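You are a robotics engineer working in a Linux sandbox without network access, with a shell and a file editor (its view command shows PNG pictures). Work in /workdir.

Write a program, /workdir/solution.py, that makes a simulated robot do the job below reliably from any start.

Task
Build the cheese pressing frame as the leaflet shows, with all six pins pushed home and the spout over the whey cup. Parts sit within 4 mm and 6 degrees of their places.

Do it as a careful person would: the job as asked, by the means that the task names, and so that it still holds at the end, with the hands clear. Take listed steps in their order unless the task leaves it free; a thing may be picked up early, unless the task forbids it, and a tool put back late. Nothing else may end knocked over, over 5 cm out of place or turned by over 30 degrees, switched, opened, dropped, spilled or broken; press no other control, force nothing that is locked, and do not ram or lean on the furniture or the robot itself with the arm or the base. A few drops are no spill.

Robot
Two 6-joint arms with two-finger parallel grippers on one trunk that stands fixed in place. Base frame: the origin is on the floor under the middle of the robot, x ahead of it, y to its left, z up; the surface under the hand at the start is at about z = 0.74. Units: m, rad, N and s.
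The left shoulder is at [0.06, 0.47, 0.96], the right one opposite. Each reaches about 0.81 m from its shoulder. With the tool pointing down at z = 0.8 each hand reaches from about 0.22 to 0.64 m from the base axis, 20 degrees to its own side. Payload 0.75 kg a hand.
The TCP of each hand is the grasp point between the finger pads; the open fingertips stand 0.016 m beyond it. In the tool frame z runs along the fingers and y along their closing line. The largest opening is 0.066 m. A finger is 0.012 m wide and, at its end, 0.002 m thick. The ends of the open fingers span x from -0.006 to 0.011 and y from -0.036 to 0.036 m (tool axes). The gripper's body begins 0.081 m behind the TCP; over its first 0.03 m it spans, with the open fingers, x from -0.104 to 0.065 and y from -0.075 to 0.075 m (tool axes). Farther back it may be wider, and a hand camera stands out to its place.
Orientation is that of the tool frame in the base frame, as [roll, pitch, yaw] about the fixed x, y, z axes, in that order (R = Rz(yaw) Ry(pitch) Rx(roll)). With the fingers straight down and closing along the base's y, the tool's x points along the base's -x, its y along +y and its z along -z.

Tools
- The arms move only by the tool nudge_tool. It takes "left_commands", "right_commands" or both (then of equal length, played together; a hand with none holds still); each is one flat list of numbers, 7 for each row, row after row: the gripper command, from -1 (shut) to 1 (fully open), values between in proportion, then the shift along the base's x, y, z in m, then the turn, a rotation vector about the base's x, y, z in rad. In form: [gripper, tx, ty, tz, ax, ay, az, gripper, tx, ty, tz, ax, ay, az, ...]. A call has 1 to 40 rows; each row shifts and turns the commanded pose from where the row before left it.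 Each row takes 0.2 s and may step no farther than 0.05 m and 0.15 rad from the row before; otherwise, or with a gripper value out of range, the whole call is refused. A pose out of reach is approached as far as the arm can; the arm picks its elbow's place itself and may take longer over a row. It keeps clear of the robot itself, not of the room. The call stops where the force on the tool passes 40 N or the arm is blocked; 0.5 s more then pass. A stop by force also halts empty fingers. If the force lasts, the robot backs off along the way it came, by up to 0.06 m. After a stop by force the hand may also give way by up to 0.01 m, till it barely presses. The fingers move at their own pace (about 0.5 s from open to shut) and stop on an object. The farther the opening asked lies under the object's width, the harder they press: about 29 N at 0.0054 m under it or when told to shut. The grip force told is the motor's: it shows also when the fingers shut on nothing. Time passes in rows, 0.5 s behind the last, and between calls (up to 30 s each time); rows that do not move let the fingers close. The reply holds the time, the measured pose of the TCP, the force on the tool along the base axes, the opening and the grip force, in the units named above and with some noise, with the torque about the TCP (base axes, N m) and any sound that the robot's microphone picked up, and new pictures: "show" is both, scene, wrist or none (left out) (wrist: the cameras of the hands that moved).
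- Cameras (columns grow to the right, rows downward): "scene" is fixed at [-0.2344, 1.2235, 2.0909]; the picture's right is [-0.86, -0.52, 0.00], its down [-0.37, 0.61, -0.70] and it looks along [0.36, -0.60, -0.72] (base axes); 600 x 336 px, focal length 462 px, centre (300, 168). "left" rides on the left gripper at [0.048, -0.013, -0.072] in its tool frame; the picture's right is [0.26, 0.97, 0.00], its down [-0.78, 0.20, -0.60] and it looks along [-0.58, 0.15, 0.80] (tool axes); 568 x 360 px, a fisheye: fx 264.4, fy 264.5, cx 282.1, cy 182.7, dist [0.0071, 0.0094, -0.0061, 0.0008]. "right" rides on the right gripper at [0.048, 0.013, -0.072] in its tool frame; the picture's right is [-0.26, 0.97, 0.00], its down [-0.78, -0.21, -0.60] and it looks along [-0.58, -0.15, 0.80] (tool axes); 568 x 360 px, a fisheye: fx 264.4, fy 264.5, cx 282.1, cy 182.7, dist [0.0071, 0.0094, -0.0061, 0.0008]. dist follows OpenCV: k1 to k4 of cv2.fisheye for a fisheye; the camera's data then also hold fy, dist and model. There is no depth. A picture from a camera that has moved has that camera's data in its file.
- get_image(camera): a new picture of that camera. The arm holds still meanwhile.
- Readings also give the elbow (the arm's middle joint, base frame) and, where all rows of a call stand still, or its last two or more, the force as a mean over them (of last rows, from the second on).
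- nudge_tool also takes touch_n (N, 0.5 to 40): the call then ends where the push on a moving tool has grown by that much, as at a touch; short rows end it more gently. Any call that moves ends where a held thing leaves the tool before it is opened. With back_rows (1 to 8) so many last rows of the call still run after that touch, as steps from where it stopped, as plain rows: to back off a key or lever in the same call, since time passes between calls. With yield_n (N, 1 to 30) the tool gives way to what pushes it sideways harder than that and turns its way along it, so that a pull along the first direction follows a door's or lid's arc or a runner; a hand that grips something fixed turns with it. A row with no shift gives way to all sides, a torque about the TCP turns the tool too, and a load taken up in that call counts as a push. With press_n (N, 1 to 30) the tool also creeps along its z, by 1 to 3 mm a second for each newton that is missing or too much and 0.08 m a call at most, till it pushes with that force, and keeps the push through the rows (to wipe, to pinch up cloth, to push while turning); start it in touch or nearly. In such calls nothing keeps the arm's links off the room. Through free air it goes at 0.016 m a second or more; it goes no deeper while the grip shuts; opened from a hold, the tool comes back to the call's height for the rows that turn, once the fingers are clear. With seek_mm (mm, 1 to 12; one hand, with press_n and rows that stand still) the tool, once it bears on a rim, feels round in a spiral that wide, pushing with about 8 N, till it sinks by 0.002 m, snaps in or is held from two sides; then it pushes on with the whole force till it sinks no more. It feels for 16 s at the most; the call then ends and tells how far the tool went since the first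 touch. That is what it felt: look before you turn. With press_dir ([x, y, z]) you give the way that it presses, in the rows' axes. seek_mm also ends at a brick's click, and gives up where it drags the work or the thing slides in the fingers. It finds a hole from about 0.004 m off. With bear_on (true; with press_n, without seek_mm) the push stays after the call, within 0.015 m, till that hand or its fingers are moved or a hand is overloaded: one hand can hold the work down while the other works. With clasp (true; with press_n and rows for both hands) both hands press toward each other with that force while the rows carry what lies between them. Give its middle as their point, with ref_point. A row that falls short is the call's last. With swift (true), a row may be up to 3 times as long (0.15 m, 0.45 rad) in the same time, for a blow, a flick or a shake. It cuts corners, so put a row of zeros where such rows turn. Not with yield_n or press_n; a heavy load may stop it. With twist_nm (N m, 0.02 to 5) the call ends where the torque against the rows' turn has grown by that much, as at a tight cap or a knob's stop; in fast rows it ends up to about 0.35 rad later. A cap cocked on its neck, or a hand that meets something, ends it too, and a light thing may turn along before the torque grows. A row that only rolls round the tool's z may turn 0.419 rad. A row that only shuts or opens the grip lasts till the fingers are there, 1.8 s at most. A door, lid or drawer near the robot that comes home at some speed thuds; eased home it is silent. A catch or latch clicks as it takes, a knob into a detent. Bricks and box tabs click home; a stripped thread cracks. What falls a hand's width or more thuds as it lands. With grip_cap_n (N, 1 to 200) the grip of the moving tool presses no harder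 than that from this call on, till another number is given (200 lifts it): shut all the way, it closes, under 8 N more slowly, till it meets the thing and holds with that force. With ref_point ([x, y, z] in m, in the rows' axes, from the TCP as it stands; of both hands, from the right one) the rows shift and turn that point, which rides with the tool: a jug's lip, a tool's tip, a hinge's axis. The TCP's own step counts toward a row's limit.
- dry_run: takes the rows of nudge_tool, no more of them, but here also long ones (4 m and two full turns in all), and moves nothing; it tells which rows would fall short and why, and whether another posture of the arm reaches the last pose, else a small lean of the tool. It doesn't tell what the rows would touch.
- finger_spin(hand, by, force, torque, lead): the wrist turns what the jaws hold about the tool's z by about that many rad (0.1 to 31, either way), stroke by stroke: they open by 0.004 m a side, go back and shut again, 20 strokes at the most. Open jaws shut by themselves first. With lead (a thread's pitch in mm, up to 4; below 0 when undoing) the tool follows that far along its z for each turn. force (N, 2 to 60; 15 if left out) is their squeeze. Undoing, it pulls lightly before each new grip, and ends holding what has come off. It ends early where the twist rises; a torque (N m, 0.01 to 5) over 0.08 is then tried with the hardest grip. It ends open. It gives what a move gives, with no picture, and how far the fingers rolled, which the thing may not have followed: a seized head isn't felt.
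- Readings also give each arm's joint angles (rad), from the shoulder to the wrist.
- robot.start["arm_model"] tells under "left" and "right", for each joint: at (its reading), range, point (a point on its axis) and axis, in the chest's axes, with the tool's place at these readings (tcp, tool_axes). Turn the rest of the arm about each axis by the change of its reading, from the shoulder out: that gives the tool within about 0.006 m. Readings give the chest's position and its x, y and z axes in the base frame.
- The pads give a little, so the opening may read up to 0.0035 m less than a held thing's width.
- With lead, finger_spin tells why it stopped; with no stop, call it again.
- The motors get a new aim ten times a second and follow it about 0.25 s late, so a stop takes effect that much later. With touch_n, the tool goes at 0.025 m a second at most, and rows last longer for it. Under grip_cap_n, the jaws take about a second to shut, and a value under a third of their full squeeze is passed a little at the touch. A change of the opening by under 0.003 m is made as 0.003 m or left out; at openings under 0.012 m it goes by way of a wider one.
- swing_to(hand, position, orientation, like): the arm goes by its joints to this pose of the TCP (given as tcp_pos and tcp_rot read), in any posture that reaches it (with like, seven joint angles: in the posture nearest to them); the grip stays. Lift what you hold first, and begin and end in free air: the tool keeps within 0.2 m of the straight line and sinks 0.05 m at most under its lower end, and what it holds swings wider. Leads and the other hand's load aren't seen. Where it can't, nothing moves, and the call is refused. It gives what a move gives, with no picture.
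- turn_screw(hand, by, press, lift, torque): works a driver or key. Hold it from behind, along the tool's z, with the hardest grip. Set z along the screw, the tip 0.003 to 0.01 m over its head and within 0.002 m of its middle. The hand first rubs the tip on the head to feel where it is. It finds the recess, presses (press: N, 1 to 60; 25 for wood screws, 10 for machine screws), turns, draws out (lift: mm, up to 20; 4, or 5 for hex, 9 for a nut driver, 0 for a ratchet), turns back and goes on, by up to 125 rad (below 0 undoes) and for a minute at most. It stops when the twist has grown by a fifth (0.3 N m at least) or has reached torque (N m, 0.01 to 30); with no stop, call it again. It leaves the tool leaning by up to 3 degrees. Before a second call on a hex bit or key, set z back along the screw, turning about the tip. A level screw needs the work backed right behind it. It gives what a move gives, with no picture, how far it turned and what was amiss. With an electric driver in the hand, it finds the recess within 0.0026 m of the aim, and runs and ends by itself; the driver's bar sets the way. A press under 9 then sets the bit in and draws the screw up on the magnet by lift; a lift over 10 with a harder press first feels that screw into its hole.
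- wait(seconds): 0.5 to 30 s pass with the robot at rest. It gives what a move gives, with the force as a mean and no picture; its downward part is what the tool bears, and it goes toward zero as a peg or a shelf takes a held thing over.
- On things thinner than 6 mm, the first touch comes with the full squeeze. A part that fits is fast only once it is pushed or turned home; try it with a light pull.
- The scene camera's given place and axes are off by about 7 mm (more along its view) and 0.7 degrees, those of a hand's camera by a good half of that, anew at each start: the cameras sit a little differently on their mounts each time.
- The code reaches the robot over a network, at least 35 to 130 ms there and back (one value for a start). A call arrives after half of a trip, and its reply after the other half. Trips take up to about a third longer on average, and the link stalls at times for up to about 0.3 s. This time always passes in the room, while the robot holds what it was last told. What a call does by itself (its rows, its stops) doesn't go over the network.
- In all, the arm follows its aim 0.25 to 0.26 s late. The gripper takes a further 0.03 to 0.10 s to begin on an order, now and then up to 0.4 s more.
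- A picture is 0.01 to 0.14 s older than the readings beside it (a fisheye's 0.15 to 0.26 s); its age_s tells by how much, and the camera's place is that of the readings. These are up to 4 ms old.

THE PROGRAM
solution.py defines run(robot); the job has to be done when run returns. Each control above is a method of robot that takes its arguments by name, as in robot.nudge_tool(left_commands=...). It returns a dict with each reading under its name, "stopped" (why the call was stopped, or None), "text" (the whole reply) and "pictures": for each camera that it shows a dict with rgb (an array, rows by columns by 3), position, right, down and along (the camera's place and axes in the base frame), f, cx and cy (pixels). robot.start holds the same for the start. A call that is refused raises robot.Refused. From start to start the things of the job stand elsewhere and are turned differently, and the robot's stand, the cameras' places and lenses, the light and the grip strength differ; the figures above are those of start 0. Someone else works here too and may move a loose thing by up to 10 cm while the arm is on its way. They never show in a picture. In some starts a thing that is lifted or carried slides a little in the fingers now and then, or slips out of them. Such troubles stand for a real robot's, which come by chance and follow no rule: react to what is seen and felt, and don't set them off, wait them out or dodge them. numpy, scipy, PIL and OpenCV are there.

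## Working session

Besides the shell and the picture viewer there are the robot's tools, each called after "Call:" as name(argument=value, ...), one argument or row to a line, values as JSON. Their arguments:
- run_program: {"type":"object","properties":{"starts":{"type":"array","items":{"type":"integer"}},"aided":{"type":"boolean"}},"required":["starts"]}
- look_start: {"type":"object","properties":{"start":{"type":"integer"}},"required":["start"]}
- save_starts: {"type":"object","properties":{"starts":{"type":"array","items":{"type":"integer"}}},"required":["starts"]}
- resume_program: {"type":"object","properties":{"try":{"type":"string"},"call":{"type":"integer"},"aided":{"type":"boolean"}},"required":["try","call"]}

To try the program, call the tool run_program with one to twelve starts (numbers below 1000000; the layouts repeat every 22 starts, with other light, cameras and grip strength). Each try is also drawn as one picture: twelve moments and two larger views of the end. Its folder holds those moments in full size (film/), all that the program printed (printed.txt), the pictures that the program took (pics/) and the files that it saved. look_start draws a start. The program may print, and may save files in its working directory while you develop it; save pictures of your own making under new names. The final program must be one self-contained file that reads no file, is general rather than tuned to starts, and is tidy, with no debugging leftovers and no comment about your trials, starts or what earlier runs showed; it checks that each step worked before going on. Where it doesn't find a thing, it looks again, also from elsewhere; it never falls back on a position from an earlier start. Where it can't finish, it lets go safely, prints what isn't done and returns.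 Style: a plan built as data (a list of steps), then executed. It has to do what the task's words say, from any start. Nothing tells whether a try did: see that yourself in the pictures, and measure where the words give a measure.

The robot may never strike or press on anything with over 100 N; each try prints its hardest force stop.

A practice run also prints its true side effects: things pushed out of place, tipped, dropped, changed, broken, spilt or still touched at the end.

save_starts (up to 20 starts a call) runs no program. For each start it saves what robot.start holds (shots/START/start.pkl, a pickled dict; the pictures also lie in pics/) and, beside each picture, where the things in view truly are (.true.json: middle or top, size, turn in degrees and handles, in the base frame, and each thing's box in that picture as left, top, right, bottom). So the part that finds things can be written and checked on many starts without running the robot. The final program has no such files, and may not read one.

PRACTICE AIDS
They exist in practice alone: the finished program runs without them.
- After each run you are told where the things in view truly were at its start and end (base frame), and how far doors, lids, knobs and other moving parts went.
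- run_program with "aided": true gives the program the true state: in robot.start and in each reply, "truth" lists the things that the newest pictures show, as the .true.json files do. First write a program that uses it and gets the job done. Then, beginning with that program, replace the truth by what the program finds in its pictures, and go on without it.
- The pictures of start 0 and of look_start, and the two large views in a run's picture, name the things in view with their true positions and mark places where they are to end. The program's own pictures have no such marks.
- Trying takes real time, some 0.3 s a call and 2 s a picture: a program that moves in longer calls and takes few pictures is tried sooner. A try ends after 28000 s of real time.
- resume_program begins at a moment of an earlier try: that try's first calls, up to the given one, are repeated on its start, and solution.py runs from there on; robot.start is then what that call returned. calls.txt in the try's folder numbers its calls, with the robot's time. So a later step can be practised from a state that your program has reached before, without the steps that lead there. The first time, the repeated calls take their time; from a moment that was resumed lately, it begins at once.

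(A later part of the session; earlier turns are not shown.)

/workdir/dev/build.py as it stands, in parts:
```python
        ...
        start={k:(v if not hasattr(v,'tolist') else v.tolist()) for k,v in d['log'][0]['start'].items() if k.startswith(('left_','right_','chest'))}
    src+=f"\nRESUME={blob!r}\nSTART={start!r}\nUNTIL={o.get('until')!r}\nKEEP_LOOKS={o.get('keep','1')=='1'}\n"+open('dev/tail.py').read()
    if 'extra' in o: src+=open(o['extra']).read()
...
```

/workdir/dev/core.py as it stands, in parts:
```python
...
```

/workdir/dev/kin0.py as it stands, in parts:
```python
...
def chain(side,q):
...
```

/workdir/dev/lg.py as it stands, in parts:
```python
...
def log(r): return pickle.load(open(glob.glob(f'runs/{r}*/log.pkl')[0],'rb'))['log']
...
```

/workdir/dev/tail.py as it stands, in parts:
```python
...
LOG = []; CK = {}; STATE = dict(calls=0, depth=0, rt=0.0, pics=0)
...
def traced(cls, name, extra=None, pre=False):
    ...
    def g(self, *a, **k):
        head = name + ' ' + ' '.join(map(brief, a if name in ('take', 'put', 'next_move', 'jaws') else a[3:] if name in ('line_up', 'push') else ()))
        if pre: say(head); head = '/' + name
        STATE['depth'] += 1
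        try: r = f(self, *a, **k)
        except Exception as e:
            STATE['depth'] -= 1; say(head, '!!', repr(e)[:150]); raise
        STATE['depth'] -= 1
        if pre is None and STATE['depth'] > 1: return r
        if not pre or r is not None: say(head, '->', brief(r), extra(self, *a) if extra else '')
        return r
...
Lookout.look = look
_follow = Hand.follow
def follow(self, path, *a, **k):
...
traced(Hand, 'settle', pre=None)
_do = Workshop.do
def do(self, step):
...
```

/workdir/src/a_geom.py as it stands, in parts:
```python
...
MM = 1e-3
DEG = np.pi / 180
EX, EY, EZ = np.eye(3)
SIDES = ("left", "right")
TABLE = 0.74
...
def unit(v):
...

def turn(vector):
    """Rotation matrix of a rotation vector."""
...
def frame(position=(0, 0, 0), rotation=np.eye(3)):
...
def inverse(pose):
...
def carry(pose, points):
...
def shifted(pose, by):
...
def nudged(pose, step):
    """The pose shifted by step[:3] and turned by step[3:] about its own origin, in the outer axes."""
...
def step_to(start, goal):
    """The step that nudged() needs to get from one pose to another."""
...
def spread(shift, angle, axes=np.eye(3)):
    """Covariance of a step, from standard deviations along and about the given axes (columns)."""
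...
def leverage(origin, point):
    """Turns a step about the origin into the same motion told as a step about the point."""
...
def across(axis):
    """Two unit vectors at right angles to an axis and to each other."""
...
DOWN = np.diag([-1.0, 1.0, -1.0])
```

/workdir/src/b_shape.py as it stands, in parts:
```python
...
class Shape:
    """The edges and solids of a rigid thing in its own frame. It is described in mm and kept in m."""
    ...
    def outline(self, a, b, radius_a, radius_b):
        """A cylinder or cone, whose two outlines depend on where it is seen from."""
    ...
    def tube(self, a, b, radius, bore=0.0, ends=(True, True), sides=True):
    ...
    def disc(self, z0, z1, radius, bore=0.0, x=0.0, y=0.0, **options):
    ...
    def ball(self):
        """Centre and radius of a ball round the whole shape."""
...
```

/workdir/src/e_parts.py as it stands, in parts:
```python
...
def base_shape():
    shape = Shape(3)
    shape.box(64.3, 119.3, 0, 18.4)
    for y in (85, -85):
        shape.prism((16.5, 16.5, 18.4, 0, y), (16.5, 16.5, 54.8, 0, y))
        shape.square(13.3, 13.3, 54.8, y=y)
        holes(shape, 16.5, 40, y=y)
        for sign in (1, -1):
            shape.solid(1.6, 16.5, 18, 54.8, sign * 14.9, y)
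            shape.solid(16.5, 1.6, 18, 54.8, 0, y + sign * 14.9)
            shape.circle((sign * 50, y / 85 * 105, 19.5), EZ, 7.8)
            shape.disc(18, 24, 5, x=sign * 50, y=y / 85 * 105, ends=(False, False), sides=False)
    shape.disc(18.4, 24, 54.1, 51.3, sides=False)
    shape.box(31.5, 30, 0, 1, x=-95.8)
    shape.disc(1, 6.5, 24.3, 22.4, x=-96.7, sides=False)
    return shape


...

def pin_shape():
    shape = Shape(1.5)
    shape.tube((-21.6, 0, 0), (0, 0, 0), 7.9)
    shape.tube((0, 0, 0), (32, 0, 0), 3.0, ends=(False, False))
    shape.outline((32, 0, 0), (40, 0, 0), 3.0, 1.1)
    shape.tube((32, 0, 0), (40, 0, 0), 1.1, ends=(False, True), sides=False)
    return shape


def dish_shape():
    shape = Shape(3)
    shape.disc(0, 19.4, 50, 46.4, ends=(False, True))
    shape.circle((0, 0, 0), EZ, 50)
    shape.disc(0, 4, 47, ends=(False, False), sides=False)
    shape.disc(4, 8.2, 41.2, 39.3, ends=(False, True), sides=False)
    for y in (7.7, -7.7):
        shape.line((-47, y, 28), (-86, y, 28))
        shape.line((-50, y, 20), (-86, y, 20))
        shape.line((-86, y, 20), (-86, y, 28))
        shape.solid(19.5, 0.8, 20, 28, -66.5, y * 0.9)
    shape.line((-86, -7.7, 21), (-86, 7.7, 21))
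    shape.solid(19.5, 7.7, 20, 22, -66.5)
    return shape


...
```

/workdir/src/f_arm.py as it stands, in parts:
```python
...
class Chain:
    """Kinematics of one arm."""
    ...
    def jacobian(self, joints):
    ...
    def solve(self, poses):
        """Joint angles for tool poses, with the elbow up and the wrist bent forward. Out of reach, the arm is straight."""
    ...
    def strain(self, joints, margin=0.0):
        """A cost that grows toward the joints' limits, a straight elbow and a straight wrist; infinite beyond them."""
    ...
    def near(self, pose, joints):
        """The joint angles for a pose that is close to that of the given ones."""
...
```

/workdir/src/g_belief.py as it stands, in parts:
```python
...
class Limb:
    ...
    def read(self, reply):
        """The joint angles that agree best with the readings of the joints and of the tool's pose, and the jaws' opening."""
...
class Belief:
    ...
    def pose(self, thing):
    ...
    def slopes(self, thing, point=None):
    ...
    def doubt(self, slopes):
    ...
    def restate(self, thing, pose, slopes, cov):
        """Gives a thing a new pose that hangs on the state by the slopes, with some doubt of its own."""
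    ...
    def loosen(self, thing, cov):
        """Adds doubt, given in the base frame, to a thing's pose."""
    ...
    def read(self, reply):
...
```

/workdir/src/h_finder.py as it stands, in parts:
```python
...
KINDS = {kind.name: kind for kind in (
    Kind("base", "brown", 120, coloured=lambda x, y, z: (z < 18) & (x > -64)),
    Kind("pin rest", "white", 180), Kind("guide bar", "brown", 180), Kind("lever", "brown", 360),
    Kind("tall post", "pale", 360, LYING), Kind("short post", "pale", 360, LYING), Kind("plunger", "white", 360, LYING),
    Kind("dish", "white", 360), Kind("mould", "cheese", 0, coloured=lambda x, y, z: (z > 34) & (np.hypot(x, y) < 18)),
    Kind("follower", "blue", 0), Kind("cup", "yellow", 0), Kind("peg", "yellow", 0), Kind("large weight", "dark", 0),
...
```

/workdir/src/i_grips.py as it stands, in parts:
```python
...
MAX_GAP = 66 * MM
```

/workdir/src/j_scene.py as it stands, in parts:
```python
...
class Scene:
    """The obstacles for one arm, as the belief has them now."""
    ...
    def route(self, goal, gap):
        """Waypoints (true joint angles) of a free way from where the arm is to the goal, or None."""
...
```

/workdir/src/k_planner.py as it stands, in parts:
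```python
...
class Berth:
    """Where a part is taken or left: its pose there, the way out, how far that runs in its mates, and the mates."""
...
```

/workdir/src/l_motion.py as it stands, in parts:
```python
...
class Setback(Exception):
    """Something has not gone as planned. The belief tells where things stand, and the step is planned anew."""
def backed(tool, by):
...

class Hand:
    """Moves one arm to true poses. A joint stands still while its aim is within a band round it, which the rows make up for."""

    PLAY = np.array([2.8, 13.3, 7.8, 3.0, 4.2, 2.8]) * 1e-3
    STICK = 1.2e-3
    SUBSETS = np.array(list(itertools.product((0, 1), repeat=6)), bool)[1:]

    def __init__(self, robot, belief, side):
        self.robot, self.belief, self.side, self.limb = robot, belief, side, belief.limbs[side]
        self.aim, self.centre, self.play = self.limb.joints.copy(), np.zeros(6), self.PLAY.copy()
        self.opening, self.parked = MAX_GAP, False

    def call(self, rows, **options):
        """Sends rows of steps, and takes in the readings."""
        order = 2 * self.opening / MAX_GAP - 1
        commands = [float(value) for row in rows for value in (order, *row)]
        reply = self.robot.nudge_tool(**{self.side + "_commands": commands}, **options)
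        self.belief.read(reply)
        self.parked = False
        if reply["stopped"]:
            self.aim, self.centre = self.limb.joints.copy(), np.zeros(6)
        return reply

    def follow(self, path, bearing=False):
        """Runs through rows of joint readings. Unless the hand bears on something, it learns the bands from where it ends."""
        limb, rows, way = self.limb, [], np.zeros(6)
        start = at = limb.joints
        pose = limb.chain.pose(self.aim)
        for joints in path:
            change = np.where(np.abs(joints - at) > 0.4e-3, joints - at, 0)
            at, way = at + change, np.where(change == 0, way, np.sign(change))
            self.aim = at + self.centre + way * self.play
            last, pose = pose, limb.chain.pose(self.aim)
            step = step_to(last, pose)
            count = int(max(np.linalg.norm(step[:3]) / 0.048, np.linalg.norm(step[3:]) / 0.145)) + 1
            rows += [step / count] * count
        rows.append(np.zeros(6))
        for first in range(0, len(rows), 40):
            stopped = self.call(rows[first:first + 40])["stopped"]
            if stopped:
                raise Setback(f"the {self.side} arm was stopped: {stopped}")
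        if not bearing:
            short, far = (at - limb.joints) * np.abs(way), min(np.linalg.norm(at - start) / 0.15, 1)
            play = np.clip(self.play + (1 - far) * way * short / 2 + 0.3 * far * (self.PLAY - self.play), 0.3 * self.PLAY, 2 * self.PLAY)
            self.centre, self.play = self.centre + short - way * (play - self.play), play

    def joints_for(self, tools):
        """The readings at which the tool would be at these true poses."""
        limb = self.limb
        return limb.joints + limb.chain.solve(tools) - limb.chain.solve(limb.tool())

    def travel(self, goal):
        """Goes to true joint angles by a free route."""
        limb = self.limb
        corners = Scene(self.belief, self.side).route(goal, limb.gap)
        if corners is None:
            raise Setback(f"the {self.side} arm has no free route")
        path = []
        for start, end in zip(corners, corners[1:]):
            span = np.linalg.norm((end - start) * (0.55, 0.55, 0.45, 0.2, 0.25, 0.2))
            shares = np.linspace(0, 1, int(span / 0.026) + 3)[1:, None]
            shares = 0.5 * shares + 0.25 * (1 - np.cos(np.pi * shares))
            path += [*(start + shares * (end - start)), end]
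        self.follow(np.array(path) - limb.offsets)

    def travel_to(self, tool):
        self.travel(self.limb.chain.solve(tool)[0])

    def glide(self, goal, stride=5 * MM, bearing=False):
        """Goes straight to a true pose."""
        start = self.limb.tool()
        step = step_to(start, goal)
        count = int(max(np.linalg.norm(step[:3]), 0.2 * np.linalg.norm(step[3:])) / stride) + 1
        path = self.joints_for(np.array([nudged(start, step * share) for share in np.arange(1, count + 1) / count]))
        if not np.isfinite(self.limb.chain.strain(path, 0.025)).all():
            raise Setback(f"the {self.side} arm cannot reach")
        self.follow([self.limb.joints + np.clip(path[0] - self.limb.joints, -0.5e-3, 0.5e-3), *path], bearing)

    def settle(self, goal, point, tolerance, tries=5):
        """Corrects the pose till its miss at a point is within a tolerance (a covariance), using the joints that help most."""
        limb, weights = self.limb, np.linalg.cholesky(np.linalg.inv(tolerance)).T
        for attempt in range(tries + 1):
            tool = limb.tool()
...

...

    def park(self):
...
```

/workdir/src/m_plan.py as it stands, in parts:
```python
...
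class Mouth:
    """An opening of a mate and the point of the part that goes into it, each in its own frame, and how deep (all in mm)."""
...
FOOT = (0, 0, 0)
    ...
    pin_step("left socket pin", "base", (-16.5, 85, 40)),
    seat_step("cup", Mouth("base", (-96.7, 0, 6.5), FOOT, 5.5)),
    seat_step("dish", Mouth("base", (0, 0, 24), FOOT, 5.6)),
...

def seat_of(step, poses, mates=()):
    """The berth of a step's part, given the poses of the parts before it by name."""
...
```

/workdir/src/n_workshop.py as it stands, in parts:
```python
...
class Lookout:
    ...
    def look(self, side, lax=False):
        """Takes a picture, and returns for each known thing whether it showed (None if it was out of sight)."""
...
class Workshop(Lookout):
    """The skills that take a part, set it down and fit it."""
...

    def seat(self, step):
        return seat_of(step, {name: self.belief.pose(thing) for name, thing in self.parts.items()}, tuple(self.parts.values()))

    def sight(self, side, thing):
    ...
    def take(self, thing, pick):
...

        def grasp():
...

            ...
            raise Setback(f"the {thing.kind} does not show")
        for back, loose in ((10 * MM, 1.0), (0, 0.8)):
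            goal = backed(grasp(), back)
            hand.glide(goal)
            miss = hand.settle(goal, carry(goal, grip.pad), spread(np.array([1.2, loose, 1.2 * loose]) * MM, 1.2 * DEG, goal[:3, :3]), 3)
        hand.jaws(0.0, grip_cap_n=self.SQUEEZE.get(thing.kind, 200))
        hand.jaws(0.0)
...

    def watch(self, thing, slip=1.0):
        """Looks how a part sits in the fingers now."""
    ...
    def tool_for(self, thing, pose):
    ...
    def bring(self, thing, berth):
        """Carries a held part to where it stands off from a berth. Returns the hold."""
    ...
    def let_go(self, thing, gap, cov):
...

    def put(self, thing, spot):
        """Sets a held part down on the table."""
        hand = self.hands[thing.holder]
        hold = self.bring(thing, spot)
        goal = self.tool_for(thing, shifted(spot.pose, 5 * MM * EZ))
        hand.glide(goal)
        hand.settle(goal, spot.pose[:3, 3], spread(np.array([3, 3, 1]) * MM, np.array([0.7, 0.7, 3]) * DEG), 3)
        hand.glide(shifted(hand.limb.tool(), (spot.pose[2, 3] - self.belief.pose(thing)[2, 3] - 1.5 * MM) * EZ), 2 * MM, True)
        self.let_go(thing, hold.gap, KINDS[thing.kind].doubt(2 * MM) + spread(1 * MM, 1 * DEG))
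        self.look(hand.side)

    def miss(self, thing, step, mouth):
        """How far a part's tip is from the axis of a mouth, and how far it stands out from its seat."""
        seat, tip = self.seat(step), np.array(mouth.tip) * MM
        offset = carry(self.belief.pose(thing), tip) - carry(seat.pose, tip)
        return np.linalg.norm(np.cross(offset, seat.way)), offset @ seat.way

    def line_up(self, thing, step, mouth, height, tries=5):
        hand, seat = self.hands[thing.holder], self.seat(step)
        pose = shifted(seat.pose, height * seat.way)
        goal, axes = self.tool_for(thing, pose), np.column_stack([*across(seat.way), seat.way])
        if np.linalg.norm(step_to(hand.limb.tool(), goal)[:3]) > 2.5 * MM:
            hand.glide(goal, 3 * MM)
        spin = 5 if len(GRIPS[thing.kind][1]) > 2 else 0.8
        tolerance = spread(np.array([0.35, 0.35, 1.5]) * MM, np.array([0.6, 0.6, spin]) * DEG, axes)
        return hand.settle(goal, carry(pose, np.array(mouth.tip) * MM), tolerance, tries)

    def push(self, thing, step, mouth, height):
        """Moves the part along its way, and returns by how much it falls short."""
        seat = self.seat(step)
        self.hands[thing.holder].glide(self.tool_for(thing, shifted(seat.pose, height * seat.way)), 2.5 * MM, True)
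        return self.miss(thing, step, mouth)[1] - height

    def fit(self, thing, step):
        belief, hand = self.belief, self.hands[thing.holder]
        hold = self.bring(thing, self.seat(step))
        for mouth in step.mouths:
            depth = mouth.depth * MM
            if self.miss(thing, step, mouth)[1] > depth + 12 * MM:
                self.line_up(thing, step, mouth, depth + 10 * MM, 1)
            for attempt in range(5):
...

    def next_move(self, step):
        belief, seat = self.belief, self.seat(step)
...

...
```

```bash
cd /workdir && cat > dev/stiff.py <<'E'
from lg import *
np.set_printoptions(precision=2,suppress=True,linewidth=200)
for run in sys.argv[1:]:
    L=log(run); D={s:[] for s in SIDES}; last=None; prev={}
    for e in L:
        if e['kind']=='nudge_tool': last=e['r']
        if e['kind']=='follow':
            s=e['side']; ch=Chain(s,np.array([0,0,.9601])); J=ch.jacobian(e['q1'])
            w=np.r_[last[s+'_wrist_force'],last[s+'_moment']]
            cur=np.r_[e['aim1']-e['q1'],-J.T@w]
            if s in prev and np.abs(e['q1']-e['q0']).max()<0.08: D[s].append(np.r_[cur-prev[s],e['bearing']])
            prev[s]=cur
            if 219<=e['call']<=226 or 146<=e['call']<=152: print(e['call'],cur[:6]*1e3,cur[6:],w)
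    for s in SIDES:
        A=np.array(D[s])
        if len(A)<8: continue
        print(run,s,len(A))
        for j in range(6):
            x,y=A[:,j],A[:,6+j]; k=x@y/(x@x)
            print(' q',j,'K %.1f res %.3f of %.3f'%(k,np.std(y-k*x),np.std(y)))
E
python dev/stiff.py 017
```

```text
146 [ -4.53  19.98 -19.13  21.18  25.43 -36.83] [-0.49 -0.84 -0.85  0.34  0.08  0.  ] [-1.6  -0.2  -1.6   0.1  -0.06  0.11]
147 [ -6.16  35.55 -13.01  23.42  29.36 -33.23] [-0.11  0.88  0.7  -0.19 -0.04  0.09] [ 0.4  -0.7   1.6   0.11 -0.12  0.03]
148 [  0.27  35.22 -20.4   22.35  23.33 -32.8 ] [-0.54  0.62 -0.13  0.12 -0.6   0.03] [-1.7   0.5   1.7  -0.06  0.05 -0.18]
149 [ -6.1   32.83 -29.33  11.95  24.02 -21.2 ] [-1.42  0.69 -0.8   0.41 -1.07  0.03] [-4.5   0.6   2.5  -0.04  0.05 -0.18]
150 [ -9.24  47.79 -30.99  14.59  19.74 -35.6 ] [-1.3   3.06 -1.44  0.52 -2.23 -0.15] [-10.2    5.3    9.4    0.12   0.16   0.02]
152 [ -8.59  33.77 -21.81   7.32  35.52 -21.06] [ 0.51  0.95  1.12 -0.42  0.21  0.02] [ 2.2  -0.7   1.5   0.13 -0.05  0.06]
219 [ -1.28 -12.05 -15.19  40.2    7.13 -43.89] [-1.14  0.33  1.42  0.03  1.07 -0.02] [ 1.2   6.2  -1.2   0.1   0.04  0.07]
220 [ -9.08   5.94 -33.4   49.02   9.36 -49.26] [ 0.43  0.02 -1.82 -0.17 -1.14  0.02] [-3.6  -9.1   2.4   0.07  0.01  0.08]
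221 [ -7.19   3.63 -24.6   28.06   3.36 -24.94] [-0.43 -0.08 -1.77 -0.31 -0.94 -0.03] [-4.8  -8.4   2.1   0.15  0.06  0.1 ]
222 [ -7.66   3.11 -22.09  25.77   1.32 -25.57] [ 0.19  0.03 -1.94 -0.21 -1.25 -0.03] [ -4.9  -10.1    2.6    0.14  -0.03   0.04]
223 [ -8.59   6.17 -27.72  28.14   5.46 -27.21] [ 0.47  0.71 -1.65 -0.07 -1.3   0.03] [ -5.   -11.     3.8    0.12  -0.05   0.09]
224 [-17.84  10.57 -36.84  30.66   2.29 -43.33] [-0.72  1.75 -2.13 -0.45 -1.93 -0.15] [ -9.7  -15.4    7.1   -0.03   0.16  -0.12]
226 [  0.54 -27.64  -5.45  21.37   1.46 -14.28] [-0.59 -0.99  2.18  0.12  1.79  0.02] [ 6.8  14.4  -5.2  -0.09  0.1   0.02]
017 left 64
 q 0 K 48.3 res 0.666 of 0.680
 q 1 K 125.4 res 0.747 of 1.744
 q 2 K 127.0 res 1.055 of 1.346
 q 3 K 4.8 res 0.368 of 0.370
 q 4 K 62.7 res 0.662 of 0.755
 q 5 K 1.0 res 0.069 of 0.069
017 right 37
 q 0 K -36.8 res 0.684 of 0.706
 q 1 K 43.5 res 0.883 of 1.001
 q 2 K 190.0 res 1.125 of 1.926
 q 3 K 15.3 res 0.292 of 0.314
 q 4 K 89.3 res 1.349 of 1.431
 q 5 K 2.0 res 0.058 of 0.061
```

```bash
cd /workdir && cat runs/023*/printed.txt | cut -c1-420
```

```text
210.5 [0.4385, -0.0239, 0.9025] [3.107, -1.077, -1.545] [-3.7, 2.2, -1.5] None ["left joints allow a turn about the tool's z of: [4.363, -1.745]"]
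211.2 [0.4383, -0.0239, 0.9027] [3.107, -1.077, -1.546] [-2.5, 1.2, -1.1] None ["left joints allow a turn about the tool's z of: [4.363, -1.745]"]
217.6 [0.4393, -0.0235, 0.8654] [3.134, -1.11, -1.574] [-1.7, 0.2, 2.6] stopped in row 3 (left hand): it sank and bears again, or is held from two sides; the commanded pose is now the measured one ["left joints allow a turn about the tool's z of: [4.189, -1.92]", 'the left tool went since the first touch: [-0.0016, 0.0021, -0.035]', 'stopped in row 3 (left hand): it sank and bears again, or is held from two sides; th
220.7 [0.438, -0.0222, 0.8662] [3.086, -1.052, -1.536] [2.5, -3.0, -3.3] stopped in row 11 (left hand): the force on the tool passed its limit at 40 N (the readings are from after the stop); the commanded pose is now the measured one ["left joints allow a turn about the tool's z of: [4.189, -1.745]", 'stops so far: 1, the hardest at 40 N', 'stopped in row 11 (left hand): the force on the tool passed its limit at 40 N
221.8 [0.4395, -0.0231, 0.8658] [3.105, -1.072, -1.552] [-2.3, 3.0, 6.8] None ["left joints allow a turn about the tool's z of: [4.189, -1.745]", 'stops so far: 1, the hardest at 40 N']
222.6 [0.4396, -0.0229, 0.8658] [3.108, -1.079, -1.553] [4.1, -3.5, 5.8] None ["left joints allow a turn about the tool's z of: [4.189, -1.745]", 'stops so far: 1, the hardest at 40 N']
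239.9 [0.4388, -0.024, 0.8631] [3.138, -1.096, -1.548] [7.3, -6.2, 7.7] None ["left joints allow a turn about the tool's z of: [4.189, -1.92]", 'the left tool went since the first touch: [-0.0015, -0.0011, -0.0029]', 'stops so far: 1, the hardest at 40 N']
242.3 [0.437, -0.0205, 0.8666] [3.135, -1.049, -1.548] [-0.4, 0.9, 1.4] stopped in row 10 (left hand): the force on the tool passed its limit at 40 N (the readings are from after the stop); the commanded pose is now the measured one ["left joints allow a turn about the tool's z of: [4.189, -1.745]", 'stops so far: 2, the hardest at 40 N', 'stopped in row 10 (left hand): the force on the tool passed its limit at 40 N 
243.5 [0.4385, -0.0222, 0.8649] [3.137, -1.066, -1.543] [-2.7, 3.6, 6.5] None ["left joints allow a turn about the tool's z of: [4.189, -1.745]", 'stops so far: 2, the hardest at 40 N']
```

```bash
cd /workdir && python dev/near.py 017 pin 9,0,0 None 4 200,130 2>&1 | tail -3; cat dev/near.py
```

```text
# near.py RUN[,RUN] kind x,y,z axis n : closest side views of a point on a kind
from lg import *
kind=sys.argv[2].replace('_',' '); pt=np.array(eval(sys.argv[3]))*MM; ax=eval(sys.argv[4]); n=int(sys.argv[5]); W=eval(sys.argv[6]) if len(sys.argv)>6 else (120,110); C=[]
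for r in sys.argv[1].split(','):
    L=log(r)
    for s in L:
        if s['kind']!='snap': continue
        v=None
        for k,p,shown,h in s['things']:
            if k!=kind or not shown: continue
            v=v or View(pic(L,s['call'])); v.pose=s['camera']; w=carry(p,pt); px=v.project(w); ray=w-v.pose[:3,3]
            if not (40<px[0]<528 and 30<px[1]<330) or np.hypot(*(px-v.centre))>235: continue
            B=[Body(SHAPES[a],b) for a,b,_,_ in s['things'] if b is not p]+[Body(finger_shape(g),t) for t,g in s['tools'].values()]
            if any(b.shape.hides(carry(inverse(b.pose),v.pose[:3,3]),carry(inverse(b.pose),[w]),1*MM)[0] for b in B): continue
            C.append((np.linalg.norm(ray)/(np.linalg.norm(np.cross(unit(ray),p[:3,ax]))**2 if ax is not None else 1),r,s['call'],v,px,[Body(SHAPES[k],p)],B))
C.sort(key=lambda c:c[0]); C=C[:n]; sc=1900/n/W[0]
sheet([np.ascontiguousarray(draw(c[3],c[5]*l,c[6],scale=sc,crop=(c[4][0]-W[0]/2,c[4][1]-W[1]/2,*W),gamma=.85)) for l in (0,1) for c in C],'v/a.png',len(C),[f'{c[1]}:{c[2]}' for c in C]*2)
```

```bash
cd /workdir
python - <<'E'
import re
p='src/e_parts.py'; s=open(p).read()
old=s[s.index('def pin_shape'):s.index('def dish_shape')]
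new='''def pin_shape():
    shape = Shape(1.5)
    shape.tube((-19.4, 0, 0), (0, 0, 0), 7.9)
    shape.tube((-21.9, 0, 0), (-19.4, 0, 0), 5.4, ends=(True, False), sides=False)
    shape.tube((0, 0, 0), (36.5, 0, 0), 3.05, ends=(False, False))
    shape.outline((36.5, 0, 0), (40, 0, 0), 3.05, 1.4)
    shape.tube((36.5, 0, 0), (40, 0, 0), 1.4, ends=(False, True), sides=False)
    return shape


'''
s=s.replace(old,new).replace("shape.disc(1, 6.5, 24.3, 22.4","shape.disc(1, 7.2, 24.3, 22.4")
open(p,'w').write(s)
E
cat dev/fit2.py | head -60; ls dev
```

```text
from models import *
os.chdir('/workdir')
P=pics('runs/005_start17/log.pkl')
makers['p']=lambda d:FINGERS[1]; makers['m']=lambda d:FINGERS[-1]
ba=BA(dims,makers)
def lying(c,yaw,L):  # top toward yaw
    z=np.array([np.cos(yaw*DEG),np.sin(yaw*DEG),0]); x=np.cross(EZ,z); R=np.array([x,np.cross(z,x),z]).T
    return frame(np.array(c)-z*L/2,R)
def up(x,y,yaw=0): return frame([x,y,0.74],rz(yaw*DEG))
flat=lambda s,a:spread(np.array([s,s,0.05])*MM,np.array([0.05,0.05,a])*DEG)
def add(n,k,T,cov): ba.things[n]=dict(kind=k,pose=T,prior=T,cov=cov)
add('base','base',up(0.388,0.048,1),flat(8,3))
add('tall','tall',lying((0.545,0.342,0.753),73,0.195),flat(.5,.4)); add('short','short',lying((0.456,0.376,0.753),84,0.155),flat(.5,.4))
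add('plunger','plunger',lying((0.281,0.439,0.75),108,0.119),flat(.5,.4))
add('bar','bar',up(0.366,0.364,-4),flat(.4,.4)); add('lever','lever',up(0.525,0.077,2),flat(.4,.4))
add('dish','dish',up(0.463-0.018*np.sin(3*DEG),-0.198+0.018,93),flat(.6,.4))
for n,x,y in(('mould',.454,-.37),('follower',.342,-.133),('peg',.296,-.432),('large',.365,-.23),('middling',.548,-.336),('small',.366,-.394)): add(n,n,up(x,y),flat(.4,.01))
add('cup','cup',up(0.284,0.25),flat(8,.01))
add('pin1','pin',frame([0.322,-0.215,0.748],rz(28*DEG)),spread(.6*MM,np.array([3,3,1])*DEG))
add('pin2','pin',frame([0.224,-0.405,0.748],rz(180*DEG)),spread(.6*MM,np.array([3,3,1])*DEG))
add('pin3','pin',frame([0.322,-0.277,0.748],rz(176*DEG)@ry(-11*DEG)),spread(1.5*MM,np.array([3,3,1])*DEG))
# fingers -> camera mounts
fb=BA({},dict(p=makers['p'],m=makers['m']))
for k in 'pm': fb.things[k]=dict(kind=k,pose=np.eye(4),prior=np.eye(4),cov=spread(1e-6,1e-6))
for i in (13,14,19,37,40,46):
    e=P[i]; v=View(e['pic']); T=inverse(tcp_of(e['r'],e['side']))@v.pose; gap=e['r'][e['side']+'_finger_gap']
    fb.cams.setdefault(e['side'],dict(pose=T,prior=T,cov=spread(3.5*MM,0.3*DEG)))
    fb.obs.append(dict(view=v,cam=e['side'],items=[('p',frame([0,gap/2,0])),('m',frame([0,-gap/2,0]))]))
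rng=np.random.default_rng(0)
for k in fb.cams: fb.coarse(k,spread(3.5*MM,0.3*DEG),rng)
for r in (4,3,2,1.5,1.2): fb.step(r)
for k,c in fb.cams.items(): print(k,step_to(c['prior'],c['pose'])*[1e3,1e3,1e3,57,57,57])
for i,e in enumerate(P):
    v=View(e['pic']); c=fb.cams[e['side']]; tcp=v.pose@inverse(c['prior']); v.pose=tcp@c['pose']; gap=e['r'][e['side']+'_finger_gap']
    # mask fingers
    rows,cols=np.indices(v.free.shape); rays=v.rays(np.stack([cols,rows],-1).reshape(-1,2)); eye=v.pose[:3,3]; m=np.zeros(len(rays),bool)
    for sg in(1,-1):
        X=inverse(tcp@frame([0,sg*gap/2,0])); m|=FINGERS[sg].hides(carry(X,eye),carry(X,eye+rays*0.2),1*MM)
    v.free[m.reshape(v.free.shape)]=0
    items=[(n,np.eye(4)) for n,t in ba.things.items() if np.linalg.norm(t['pose'][:3,3]-eye)<0.4]
    ba.cams[i]=dict(pose=v.pose.copy(),prior=v.pose.copy(),cov=spread(10*MM,3*DEG),tcp=tcp,mount=c['pose'])
    ba.obs.append(dict(view=v,cam=i,items=items))
t=time.time()
old=pickle.load(open('dev/fit1.pkl','rb'))
for k in dims:
    if k not in('tabx','tabh','cupx','cro','cri','crh','tabw'): dims[k][0]=old[0][k][0]; ba.d0[k]=dims[k][0]
dims['plf'][0]=96.2; dims['levh'][0]=21.1; dims['tapl'][0]=6.2; dims['sr'][0]=3.4; dims['tabx'][0]=-128;dims['cupx'][0]=-97
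for n in ('cup',): ba.things[n]['pose']=old[2][n]['pose']
for o in ba.obs: o['skip']=('base',)
print(np.round([ba.coarse(i,spread(5*MM,1.5*DEG),rng) for i in ba.cams],2))
for r in (4,3,2,1.5): print(ba.step(r,False))
X=[]
for i in (0,2,4,6,9,25,34,43):
    o=ba.obs[i]; v=o['view']; v.pose=ba.cams[i]['pose']; b=Body(base({k:x[0] for k,x in dims.items()}),ba.things['base']['pose']); e=trace(v,b)
    x,sc=search(v,e,e.motion(carry(b.pose,e.points),b.pose[:3,3]),flat(8,2),rng); print(i,x,sc); X.append(x)
ba.things['base']['pose']=nudged(ba.things['base']['pose'],np.median(X,0))
for o in ba.obs: o['skip']=()
for i,c in ba.cams.items(): c['pose']=c['prior'].copy()
print(np.round([ba.coarse(i,spread(5*MM,1.5*DEG),rng) for i in ba.cams],2))
for r in (4,3): print(ba.step(r,False))
ana1.py
ba.py
base0.py
base1.py
bel22.pkl
bel23.pkl
bel24.pkl
bel25.pkl
bel26.pkl
bel27.pkl
bel28.pkl
bel29.pkl
bel30.pkl
bel31.pkl
bel32.pkl
bel33.pkl
bel34.pkl
bel35.pkl
bel36.pkl
bel37.pkl
bel38.pkl
bel39.pkl
bel40.pkl
bel41.pkl
build.py
camu.py
core.py
diag.py
fing.py
fing0.py
fing1.py
fit1.pkl
fit1.py
fit2.pkl
fit2.py
fit3.pkl
fit3.py
fol.py
kin0.py
lg.py
models.py
near.py
offl.py
par.sh
plan0.py
stiff.py
surv.py
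survey.py
survey_solution.py
t.py
tail.py
x1.py
x2.py
x3.py
```

```bash
cd /workdir && python - <<'E'
p='src/l_motion.py'; s=open(p).read()
head=s[:s.index('class Hand')]
new='''class Hand:
    """Moves one arm to true poses. A joint stands still while its aim is within a band round it, which the rows make up for."""

    PLAY = np.array([2.8, 13.3, 7.8, 3.0, 4.2, 2.8]) * 1e-3

    def __init__(self, robot, belief, side):
        self.robot, self.belief, self.side, self.limb = robot, belief, side, belief.limbs[side]
        self.aim, self.centre = self.limb.joints.copy(), np.zeros(6)
        self.opening, self.parked = MAX_GAP, False

    def call(self, rows, **options):
        """Sends rows of steps, and takes in the readings."""
        order = 2 * self.opening / MAX_GAP - 1
        commands = [float(value) for row in rows for value in (order, *row)]
        reply = self.robot.nudge_tool(**{self.side + "_commands": commands}, **options)
        self.belief.read(reply)
        self.parked = False
        if reply["stopped"]:
            self.aim, self.centre = self.limb.joints.copy(), np.zeros(6)
        return reply

    def drive(self, rows, ways=None):
        """Runs rows to their end. Told which way each joint was driven through free air, it finds the bands' centres anew."""
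        rows = rows + [np.zeros(6)]
        for first in range(0, len(rows), 40):
            stopped = self.call(rows[first:first + 40])["stopped"]
            if stopped:
                raise Setback(f"the {self.side} arm was stopped: {stopped}")
        if ways is not None:
            slack = self.aim - self.limb.joints
            self.centre = np.where(ways == 0, np.clip(self.centre, slack - self.PLAY, slack + self.PLAY), slack - ways * self.PLAY)

    def rows_to(self, aim):
        step = step_to(self.limb.chain.pose(self.aim), self.limb.chain.pose(aim))
        count = int(max(np.linalg.norm(step[:3]) / 0.048, np.linalg.norm(step[3:]) / 0.145)) + 1
        self.aim = aim
        return [step / count] * count

    def follow(self, path):
        """Runs through rows of joint readings."""
        at, rows, ways = self.limb.joints, [], np.zeros(6)
        for joints in path:
            change = np.where(np.abs(joints - at) > 0.4e-3, joints - at, 0)
            at, ways = at + change, np.where(change == 0, ways, np.sign(change))
            rows += self.rows_to(at + self.centre + ways * self.PLAY)
        self.drive(rows, ways)

    def relax(self):
        """Stops pushing."""
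        self.drive(self.rows_to(self.limb.joints + self.centre))

    def travel(self, goal):
        """Goes to true joint angles by a free route."""
        limb = self.limb
        corners = Scene(self.belief, self.side).route(goal, limb.gap)
        if corners is None:
            raise Setback(f"the {self.side} arm has no free route")
        path = []
        for start, end in zip(corners, corners[1:]):
            span = np.linalg.norm((end - start) * (0.55, 0.55, 0.45, 0.2, 0.25, 0.2))
            shares = np.linspace(0, 1, int(span / 0.026) + 3)[1:, None]
            shares = 0.5 * shares + 0.25 * (1 - np.cos(np.pi * shares))
            path += [*(start + shares * (end - start)), end]
        self.follow(np.array(path) - limb.offsets)

    def travel_to(self, tool):
        self.travel(self.limb.chain.solve(tool)[0])

    def glide(self, goal, stride=6 * MM):
        """Goes straight to a true pose."""
        limb, start = self.limb, self.limb.tool()
        step = step_to(start, goal)
        count = int(max(np.linalg.norm(step[:3]), 0.2 * np.linalg.norm(step[3:])) / stride) + 1
        path = limb.chain.solve(np.array([nudged(start, step * share) for share in np.arange(count + 1) / count]))
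        path = limb.joints + path[1:] - path[0]
        if not np.isfinite(limb.chain.strain(path, 0.025)).all():
            raise Setback(f"the {self.side} arm cannot reach")
        self.follow([limb.joints + np.clip(path[0] - limb.joints, -0.5e-3, 0.5e-3), *path])

    def steer(self, goal, point, way, bearing=False):
        """Brings a point of the hand to where it is at a goal pose, finely across the way. A plain shift does this best."""
        limb, tool = self.limb, self.limb.tool()
        tolerance = spread(np.array([0.3, 0.3, 0.9]) * MM, 2 * DEG, np.column_stack([*across(way), way]))
        scale = np.linalg.cholesky(np.linalg.inv(tolerance)).T @ leverage(tool[:3, 3], point)
        miss, effects = scale @ step_to(tool, goal), scale @ limb.chain.jacobian(limb.joints + limb.offsets)
        rates, slack = np.linalg.inv(limb.chain.jacobian(self.aim))[:, :3], self.aim - self.centre - limb.joints
        shift = point - carry(tool @ inverse(goal), point)
        for wide in np.array([5, 2, 0.7, 0.25]) * MM:
            shifts = np.vstack([shift, self.belief.rng.normal(shift, wide, (400, 3))])
            slacks = slack + shifts @ rates.T
            kept = np.clip(slacks, -self.PLAY, self.PLAY)
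            doubts = 0.12 * np.abs(kept - np.clip(slack, -self.PLAY, self.PLAY)) * np.linalg.norm(effects, axis=0)
            best = np.argmin(((miss - (slacks - kept) @ effects.T) ** 2 + doubts ** 2).sum(1))
            shift, change = shifts[best], (slacks - kept)[best]
        self.aim = limb.chain.near(shifted(limb.chain.pose(self.aim), shift), self.aim)
        count = int(np.linalg.norm(shift) / (4.5 * MM)) + 1
        self.drive([np.append(shift / count, np.zeros(3))] * count, None if bearing else np.sign(change) * (np.abs(change) > 0.7e-3))

    def seek(self, direction, force):
        """Feels round for an opening, and pushes into it."""
        reply = self.call([np.zeros(6)] * 3, press_n=force, seek_mm=4, press_dir=[float(value) for value in direction])
        if not reply["stopped"]:
            self.aim = self.limb.chain.near(shifted(self.limb.chain.pose(self.limb.joints + self.centre), direction * force * MM), self.aim)

    def jaws(self, opening, **options):
        self.opening = opening
        self.call([np.zeros(6)] * 3, **options)

    def park(self):
        if not self.parked:
            self.travel_to(frame([0.28, -0.5 * self.limb.chain.sign, 1.02], DOWN))
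            self.parked = True
'''
open(p,'w').write(head+new)

p='src/m_plan.py'; s=open(p).read()
s=s[:s.index('def seat_of')]+'''def seat_of(step, poses, mates=(), height=0.0, anchor=None):
    """The berth of a step's part, given the poses of the parts before it by name.

    With a height it is that far out of its seat, and with an anchor exactly in line with that mouth.
    """
    rotation = poses[step.mouths[0].mate if len(step.mouths) == 1 else "base"][:3, :3]
    way, ends = np.array(step.way, float), []
    for mouth in step.mouths:
        inside = mouth.depth * MM - height
        ends.append(carry(poses[mouth.mate], np.array(mouth.at) * MM - way * max(inside, 0)) + rotation @ way * max(-inside, 0))
    ends, tips = np.array(ends), np.array([mouth.tip for mouth in step.mouths]) * MM
    if len(ends) > 1:
        rotation = turn(np.cross(unit(rotation @ (tips[1] - tips[0])), unit(ends[1] - ends[0]))) @ rotation
    origins = ends - tips @ rotation.T
    origin = origins[step.mouths.index(anchor)] if anchor else origins.mean(0)
    return Berth(frame(origin, rotation), rotation @ way, step.mouths[0].depth * MM, mates)
'''
s=s.replace('Mouth("base", (-96.7, 0, 6.5), FOOT, 5.5)','Mouth("base", (-96.7, 0, 7.2), FOOT, 6.2)')
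open(p,'w').write(s)

p='src/n_workshop.py'; s=open(p).read()
s=s.replace('''    def seat(self, step):
        return seat_of(step, {name: self.belief.pose(thing) for name, thing in self.parts.items()}, tuple(self.parts.values()))
''','''    def seat(self, step, height=0.0, anchor=None):
        poses = {name: self.belief.pose(thing) for name, thing in self.parts.items()}
        return seat_of(step, poses, tuple(self.parts.values()), height, anchor)
''')
s=s.replace('''        for back, loose in ((10 * MM, 1.0), (0, 0.8)):
            goal = backed(grasp(), back)
            hand.glide(goal)
            miss = hand.settle(goal, carry(goal, grip.pad), spread(np.array([1.2, loose, 1.2 * loose]) * MM, 1.2 * DEG, goal[:3, :3]), 3)
''','''        hand.glide(backed(grasp(), 11 * MM))
        for back in (4 * MM, 0):
            goal = backed(grasp(), back)
            hand.steer(goal, carry(goal, grip.pad), goal[:3, 2])
''')
a=s.index('    def put(self'); b=s.index('    def next_move')
s=s[:a]+'''    def put(self, thing, spot):
        """Sets a held part down on the table."""
        hand = self.hands[thing.holder]
        hold = self.bring(thing, spot)
        hand.glide(self.tool_for(thing, shifted(spot.pose, 7 * MM * EZ)))
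        pose = self.belief.pose(thing)
        lowest = carry(pose, thing.shape.skeleton)[:, 2].min()
        hand.steer(shifted(hand.limb.tool(), (TABLE - 1 * MM - lowest) * EZ), pose[:3, 3], EZ, True)
        self.let_go(thing, hold.gap, KINDS[thing.kind].doubt(2 * MM) + spread(1 * MM, 1 * DEG))
        self.look(hand.side)

    def height(self, thing, step):
        """How far a part stands out from its seat."""
        seat, tips = self.seat(step), np.array([mouth.tip for mouth in step.mouths]) * MM
        return ((carry(self.belief.pose(thing), tips) - carry(seat.pose, tips)) @ seat.way).mean()

    def move_to(self, thing, step, mouth, height, bearing=False):
        """Moves a held part along its way, in line with a mouth. Returns by how much it falls short."""
        berth = self.seat(step, height, mouth)
        tip = carry(berth.pose, np.array(mouth.tip) * MM)
        self.hands[thing.holder].steer(self.tool_for(thing, berth.pose), tip, berth.way, bearing)
        return self.height(thing, step) - height

    def enter(self, thing, step, mouth):
        """Lines a part up with a mouth and starts it in."""
        hand, depth = self.hands[thing.holder], mouth.depth * MM
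        hand.glide(self.tool_for(thing, self.seat(step, depth + 14 * MM, mouth).pose), 4 * MM)
        self.watch(thing, 0.5)
        hand.glide(self.tool_for(thing, self.seat(step, depth + 9 * MM, mouth).pose), 4 * MM)
        for above in (5.5 * MM, 2.5 * MM):
            self.move_to(thing, step, mouth, depth + above)
        if depth > 10 * MM and self.move_to(thing, step, mouth, depth - 8 * MM, True) > 4.5 * MM:
            hand.seek(-self.seat(step).way, 8)
            if self.height(thing, step) > depth - 3 * MM:
                raise Setback(f"the {thing.kind} does not go in")

    def slide(self, thing, step, mouth, goal):
        """Slides a part on in its mouths, until it is at a height or meets something."""
        while (height := self.height(thing, step)) > goal + 4 * MM:
            stage = goal if height < goal + 22 * MM else height - 16 * MM
            if self.move_to(thing, step, mouth, stage, True) > 6 * MM or stage == goal:
                return

    def fit(self, thing, step):
        belief, hand = self.belief, self.hands[thing.holder]
        hold = self.bring(thing, self.seat(step))
        for mouth, following in zip(step.mouths, step.mouths[1:] + (None,)):
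            if self.height(thing, step) > mouth.depth * MM - 3 * MM:
                self.enter(thing, step, mouth)
            self.slide(thing, step, mouth, (following.depth + 20) * MM if following else -3 * MM)
        hand.relax()
        self.let_go(thing, hold.gap, spread(1.5 * MM, 1.5 * DEG))
        thing.fitted = True
        for part in self.parts.values():
            if part.kind != "base":
                belief.loosen(part, spread([0.3 * MM, 0.3 * MM, 0.1 * MM], 0.5 * DEG))
        self.parts[step.name] = thing
        self.look(hand.side)
        if thing.kind == "pin" and self.height(thing, step) > 1 * MM:
            self.poke(thing, step, hand)

    def poke(self, pin, step, hand):
        """Pushes a pin home with the fingertips."""
        seat, tip = self.seat(step), np.array([-1.6, 0, 16]) * MM
        rotation = hand.limb.tool()[:3, :3]

        def at(out):
            knob = carry(pin.pose, [-21.9 * MM, 0, 0]) - 1.5 * MM * EZ
            return frame(knob + out * seat.way - rotation @ tip, rotation)

        hand.jaws(0.0)
        hand.glide(at(14 * MM))
        for out in (4 * MM, -self.height(pin, step) - 3 * MM):
            hand.steer(at(out), carry(at(out), tip), seat.way, out < 0)
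        hand.glide(shifted(hand.limb.tool(), 8 * MM * seat.way))
        hand.glide(backed(hand.limb.tool(), 35 * MM))
        hand.jaws(MAX_GAP / 2)
        self.belief.restate(pin, shifted(pin.pose, -seat.way * self.height(pin, step) / 2), self.belief.slopes(pin),
                            spread([1 * MM + self.height(pin, step) / 2, 0.5 * MM, 0.5 * MM], 1 * DEG, pin.pose[:3, :3]))
        self.look(hand.side)

'''+s[b:]
open(p,'w').write(s)

p='dev/tail.py'; s=open(p).read()
a=s.index('_follow = Hand.follow'); b=s.index("_do = Workshop.do")
s=s[:a]+'''_drive = Hand.drive
def drive(self, rows, ways=None):
    e = dict(kind='drive', side=self.side, q0=self.limb.joints.copy(), centre0=self.centre.copy(), aim=self.aim.copy(), n=len(rows), ways=ways)
    _drive(self, rows, ways); e.update(q1=self.limb.joints.copy(), centre1=self.centre.copy(), call=STATE['calls']); LOG.append(e)
Hand.drive = drive
def lastF(s):
    r = next(e for e in LOG[::-1] if e['kind'] == 'nudge_tool')['r']; return f"F{np.array(r[s + '_wrist_force'])}"
def err(self, goal, point=None, *a):
    t = self.limb.tool(); point = goal[:3, 3] if not isinstance(point, np.ndarray) else point
    return f"err{leverage(goal[:3, 3], point) @ step_to(goal, t) * [1e3, 1e3, 1e3, 57, 57, 57]} {lastF(self.side)}"
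def seated(self, thing, step, *a):
    if thing.holder: return ''
    st = self.seat(step); c = thing.shape.ball[0]; d = step_to(st.pose, thing.pose)
    return f"off{(carry(thing.pose, c) - carry(st.pose, c)) * 1e3} rot{d[3:] * 57} h{self.height(thing, step) * 1e3:.1f}"
for _n in ('take', 'put', 'bring', 'survey', 'enter'): traced(Workshop, _n, pre=True)
for _n in ('fit', 'poke'): traced(Workshop, _n, seated, pre=True)
for _n in ('next_move',): traced(Workshop, _n)
traced(Workshop, 'move_to')
traced(Hand, 'jaws', lambda s, *a: f'{s.limb.gap*1e3:.1f}')
for _n in ('steer', 'glide'): traced(Hand, _n, err)
traced(Hand, 'seek', lambda s, *a: ' '.join(l[:90] for l in LOG[-1]['r']['text'].split('\\n') if 'touch' in l or 'stopped' in l))
'''+s[b:]
s=s.replace("a[3:] if name in ('line_up', 'push') else ()","a[3:4] if name == 'move_to' else ()").replace("if not pre or r is not None: say","if not pre or r is not None or extra: say")
open(p,'w').write(s)
E
python dev/build.py resume=017:190 until=follower
```

```text
(no output)
```

Call:
resume_program(
  try="017_start33",
  call=190,
)

```text
start 33: the program ran to its end; ended at 582 s after 89 calls; force stops 0; side effects: wj whey dish is still touched; picture: runs/025_start33/film.png
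truly, at the start (base frame, m): tall post middle [0.583, 0.375, 0.753], turned 78.0 degrees; short post middle [0.522, 0.37, 0.753], turned 90.0 degrees; spouted dish middle [0.561, -0.198, 0.754], turned 6.0 degrees; baby cheese mould middle [0.681, -0.279, 0.77], turned 107.0 degrees; blue follower middle [0.376, -0.14, 0.755], turned -164.0 degrees; guide bar middle [0.451, 0.373, 0.749], turned -88.0 degrees; forked plunger middle [0.315, 0.296, 0.75], turned -127.0 degrees; press lever middle [0.557, 0.125, 0.751], turned -67.0 degrees; weight peg middle [0.447, -0.447, 0.78], turned -175.0 degrees; knobbed pin middle [0.424, 0.178, 0.748], turned -96.0 degrees; knobbed pin middle [0.274, 0.023, 0.748], turned -134.0 degrees; knobbed pin middle [0.343, -0.018, 0.748], turned -149.0 degrees; knobbed pin middle [0.26, -0.405, 0.75], turned 32.0 degrees; knobbed pin middle [0.267, -0.343, 0.756], turned -104.0 degrees; knobbed pin middle [0.389, -0.362, 0.748], turned -123.0 degrees; large iron weight middle [0.497, -0.327, 0.748], turned -112.0 degrees
truly, at the end (base frame, m): tall post middle [0.43, 0.135, 0.857], turned 90.0 degrees; short post middle [0.43, -0.035, 0.837], turned 90.0 degrees; spouted dish middle [0.559, -0.2, 0.781], turned 4.0 degrees; baby cheese mould middle [0.681, -0.279, 0.77], turned 107.0 degrees; blue follower middle [0.376, -0.14, 0.755], turned -164.0 degrees; guide bar middle [0.451, 0.373, 0.749], turned -88.0 degrees; forked plunger middle [0.315, 0.296, 0.75], turned -127.0 degrees; press lever middle [0.557, 0.125, 0.751], turned -67.0 degrees; weight peg middle [0.447, -0.447, 0.78], turned -175.0 degrees; knobbed pin middle [0.424, 0.178, 0.748], turned -96.0 degrees; knobbed pin middle [0.274, 0.023, 0.748], turned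 -134.0 degrees; knobbed pin middle [0.343, -0.018, 0.748], turned -149.0 degrees; knobbed pin middle [0.422, -0.034, 0.782], turned -91.0 degrees; knobbed pin middle [0.267, -0.343, 0.756], turned -104.0 degrees; knobbed pin middle [0.422, 0.136, 0.782], turned -88.0 degrees; large iron weight middle [0.497, -0.327, 0.748], turned -112.0 degrees
dish: the right arm has no free route
dish: the right arm has no free route
dish: the right arm has no free route
dish: the right arm has no free route
dish: the right arm has no free route
dish: the right arm has no free route
dish: the right arm has no free route
dish: the right arm has no free route
dish: the right arm has no free route
dish: the right arm has no free route
Traceback (most recent call last):
  File "solution.py", line 2447, in run
    if step.name not in shop.parts: shop.do(step)
                                    ~~~~~~~^^^^^^
  File "solution.py", line 2433, in do
    return _do(self, step)
  File "solution.py", line 2323, in do
    raise Hopeless(f"the {step.name} could not be fitted")
<run_path>.Hopeless: the dish could not be fitted

calls 279 pics 16 real 277 s, in calls 233 s; checkpoints [190, 226, 253, 279]
```

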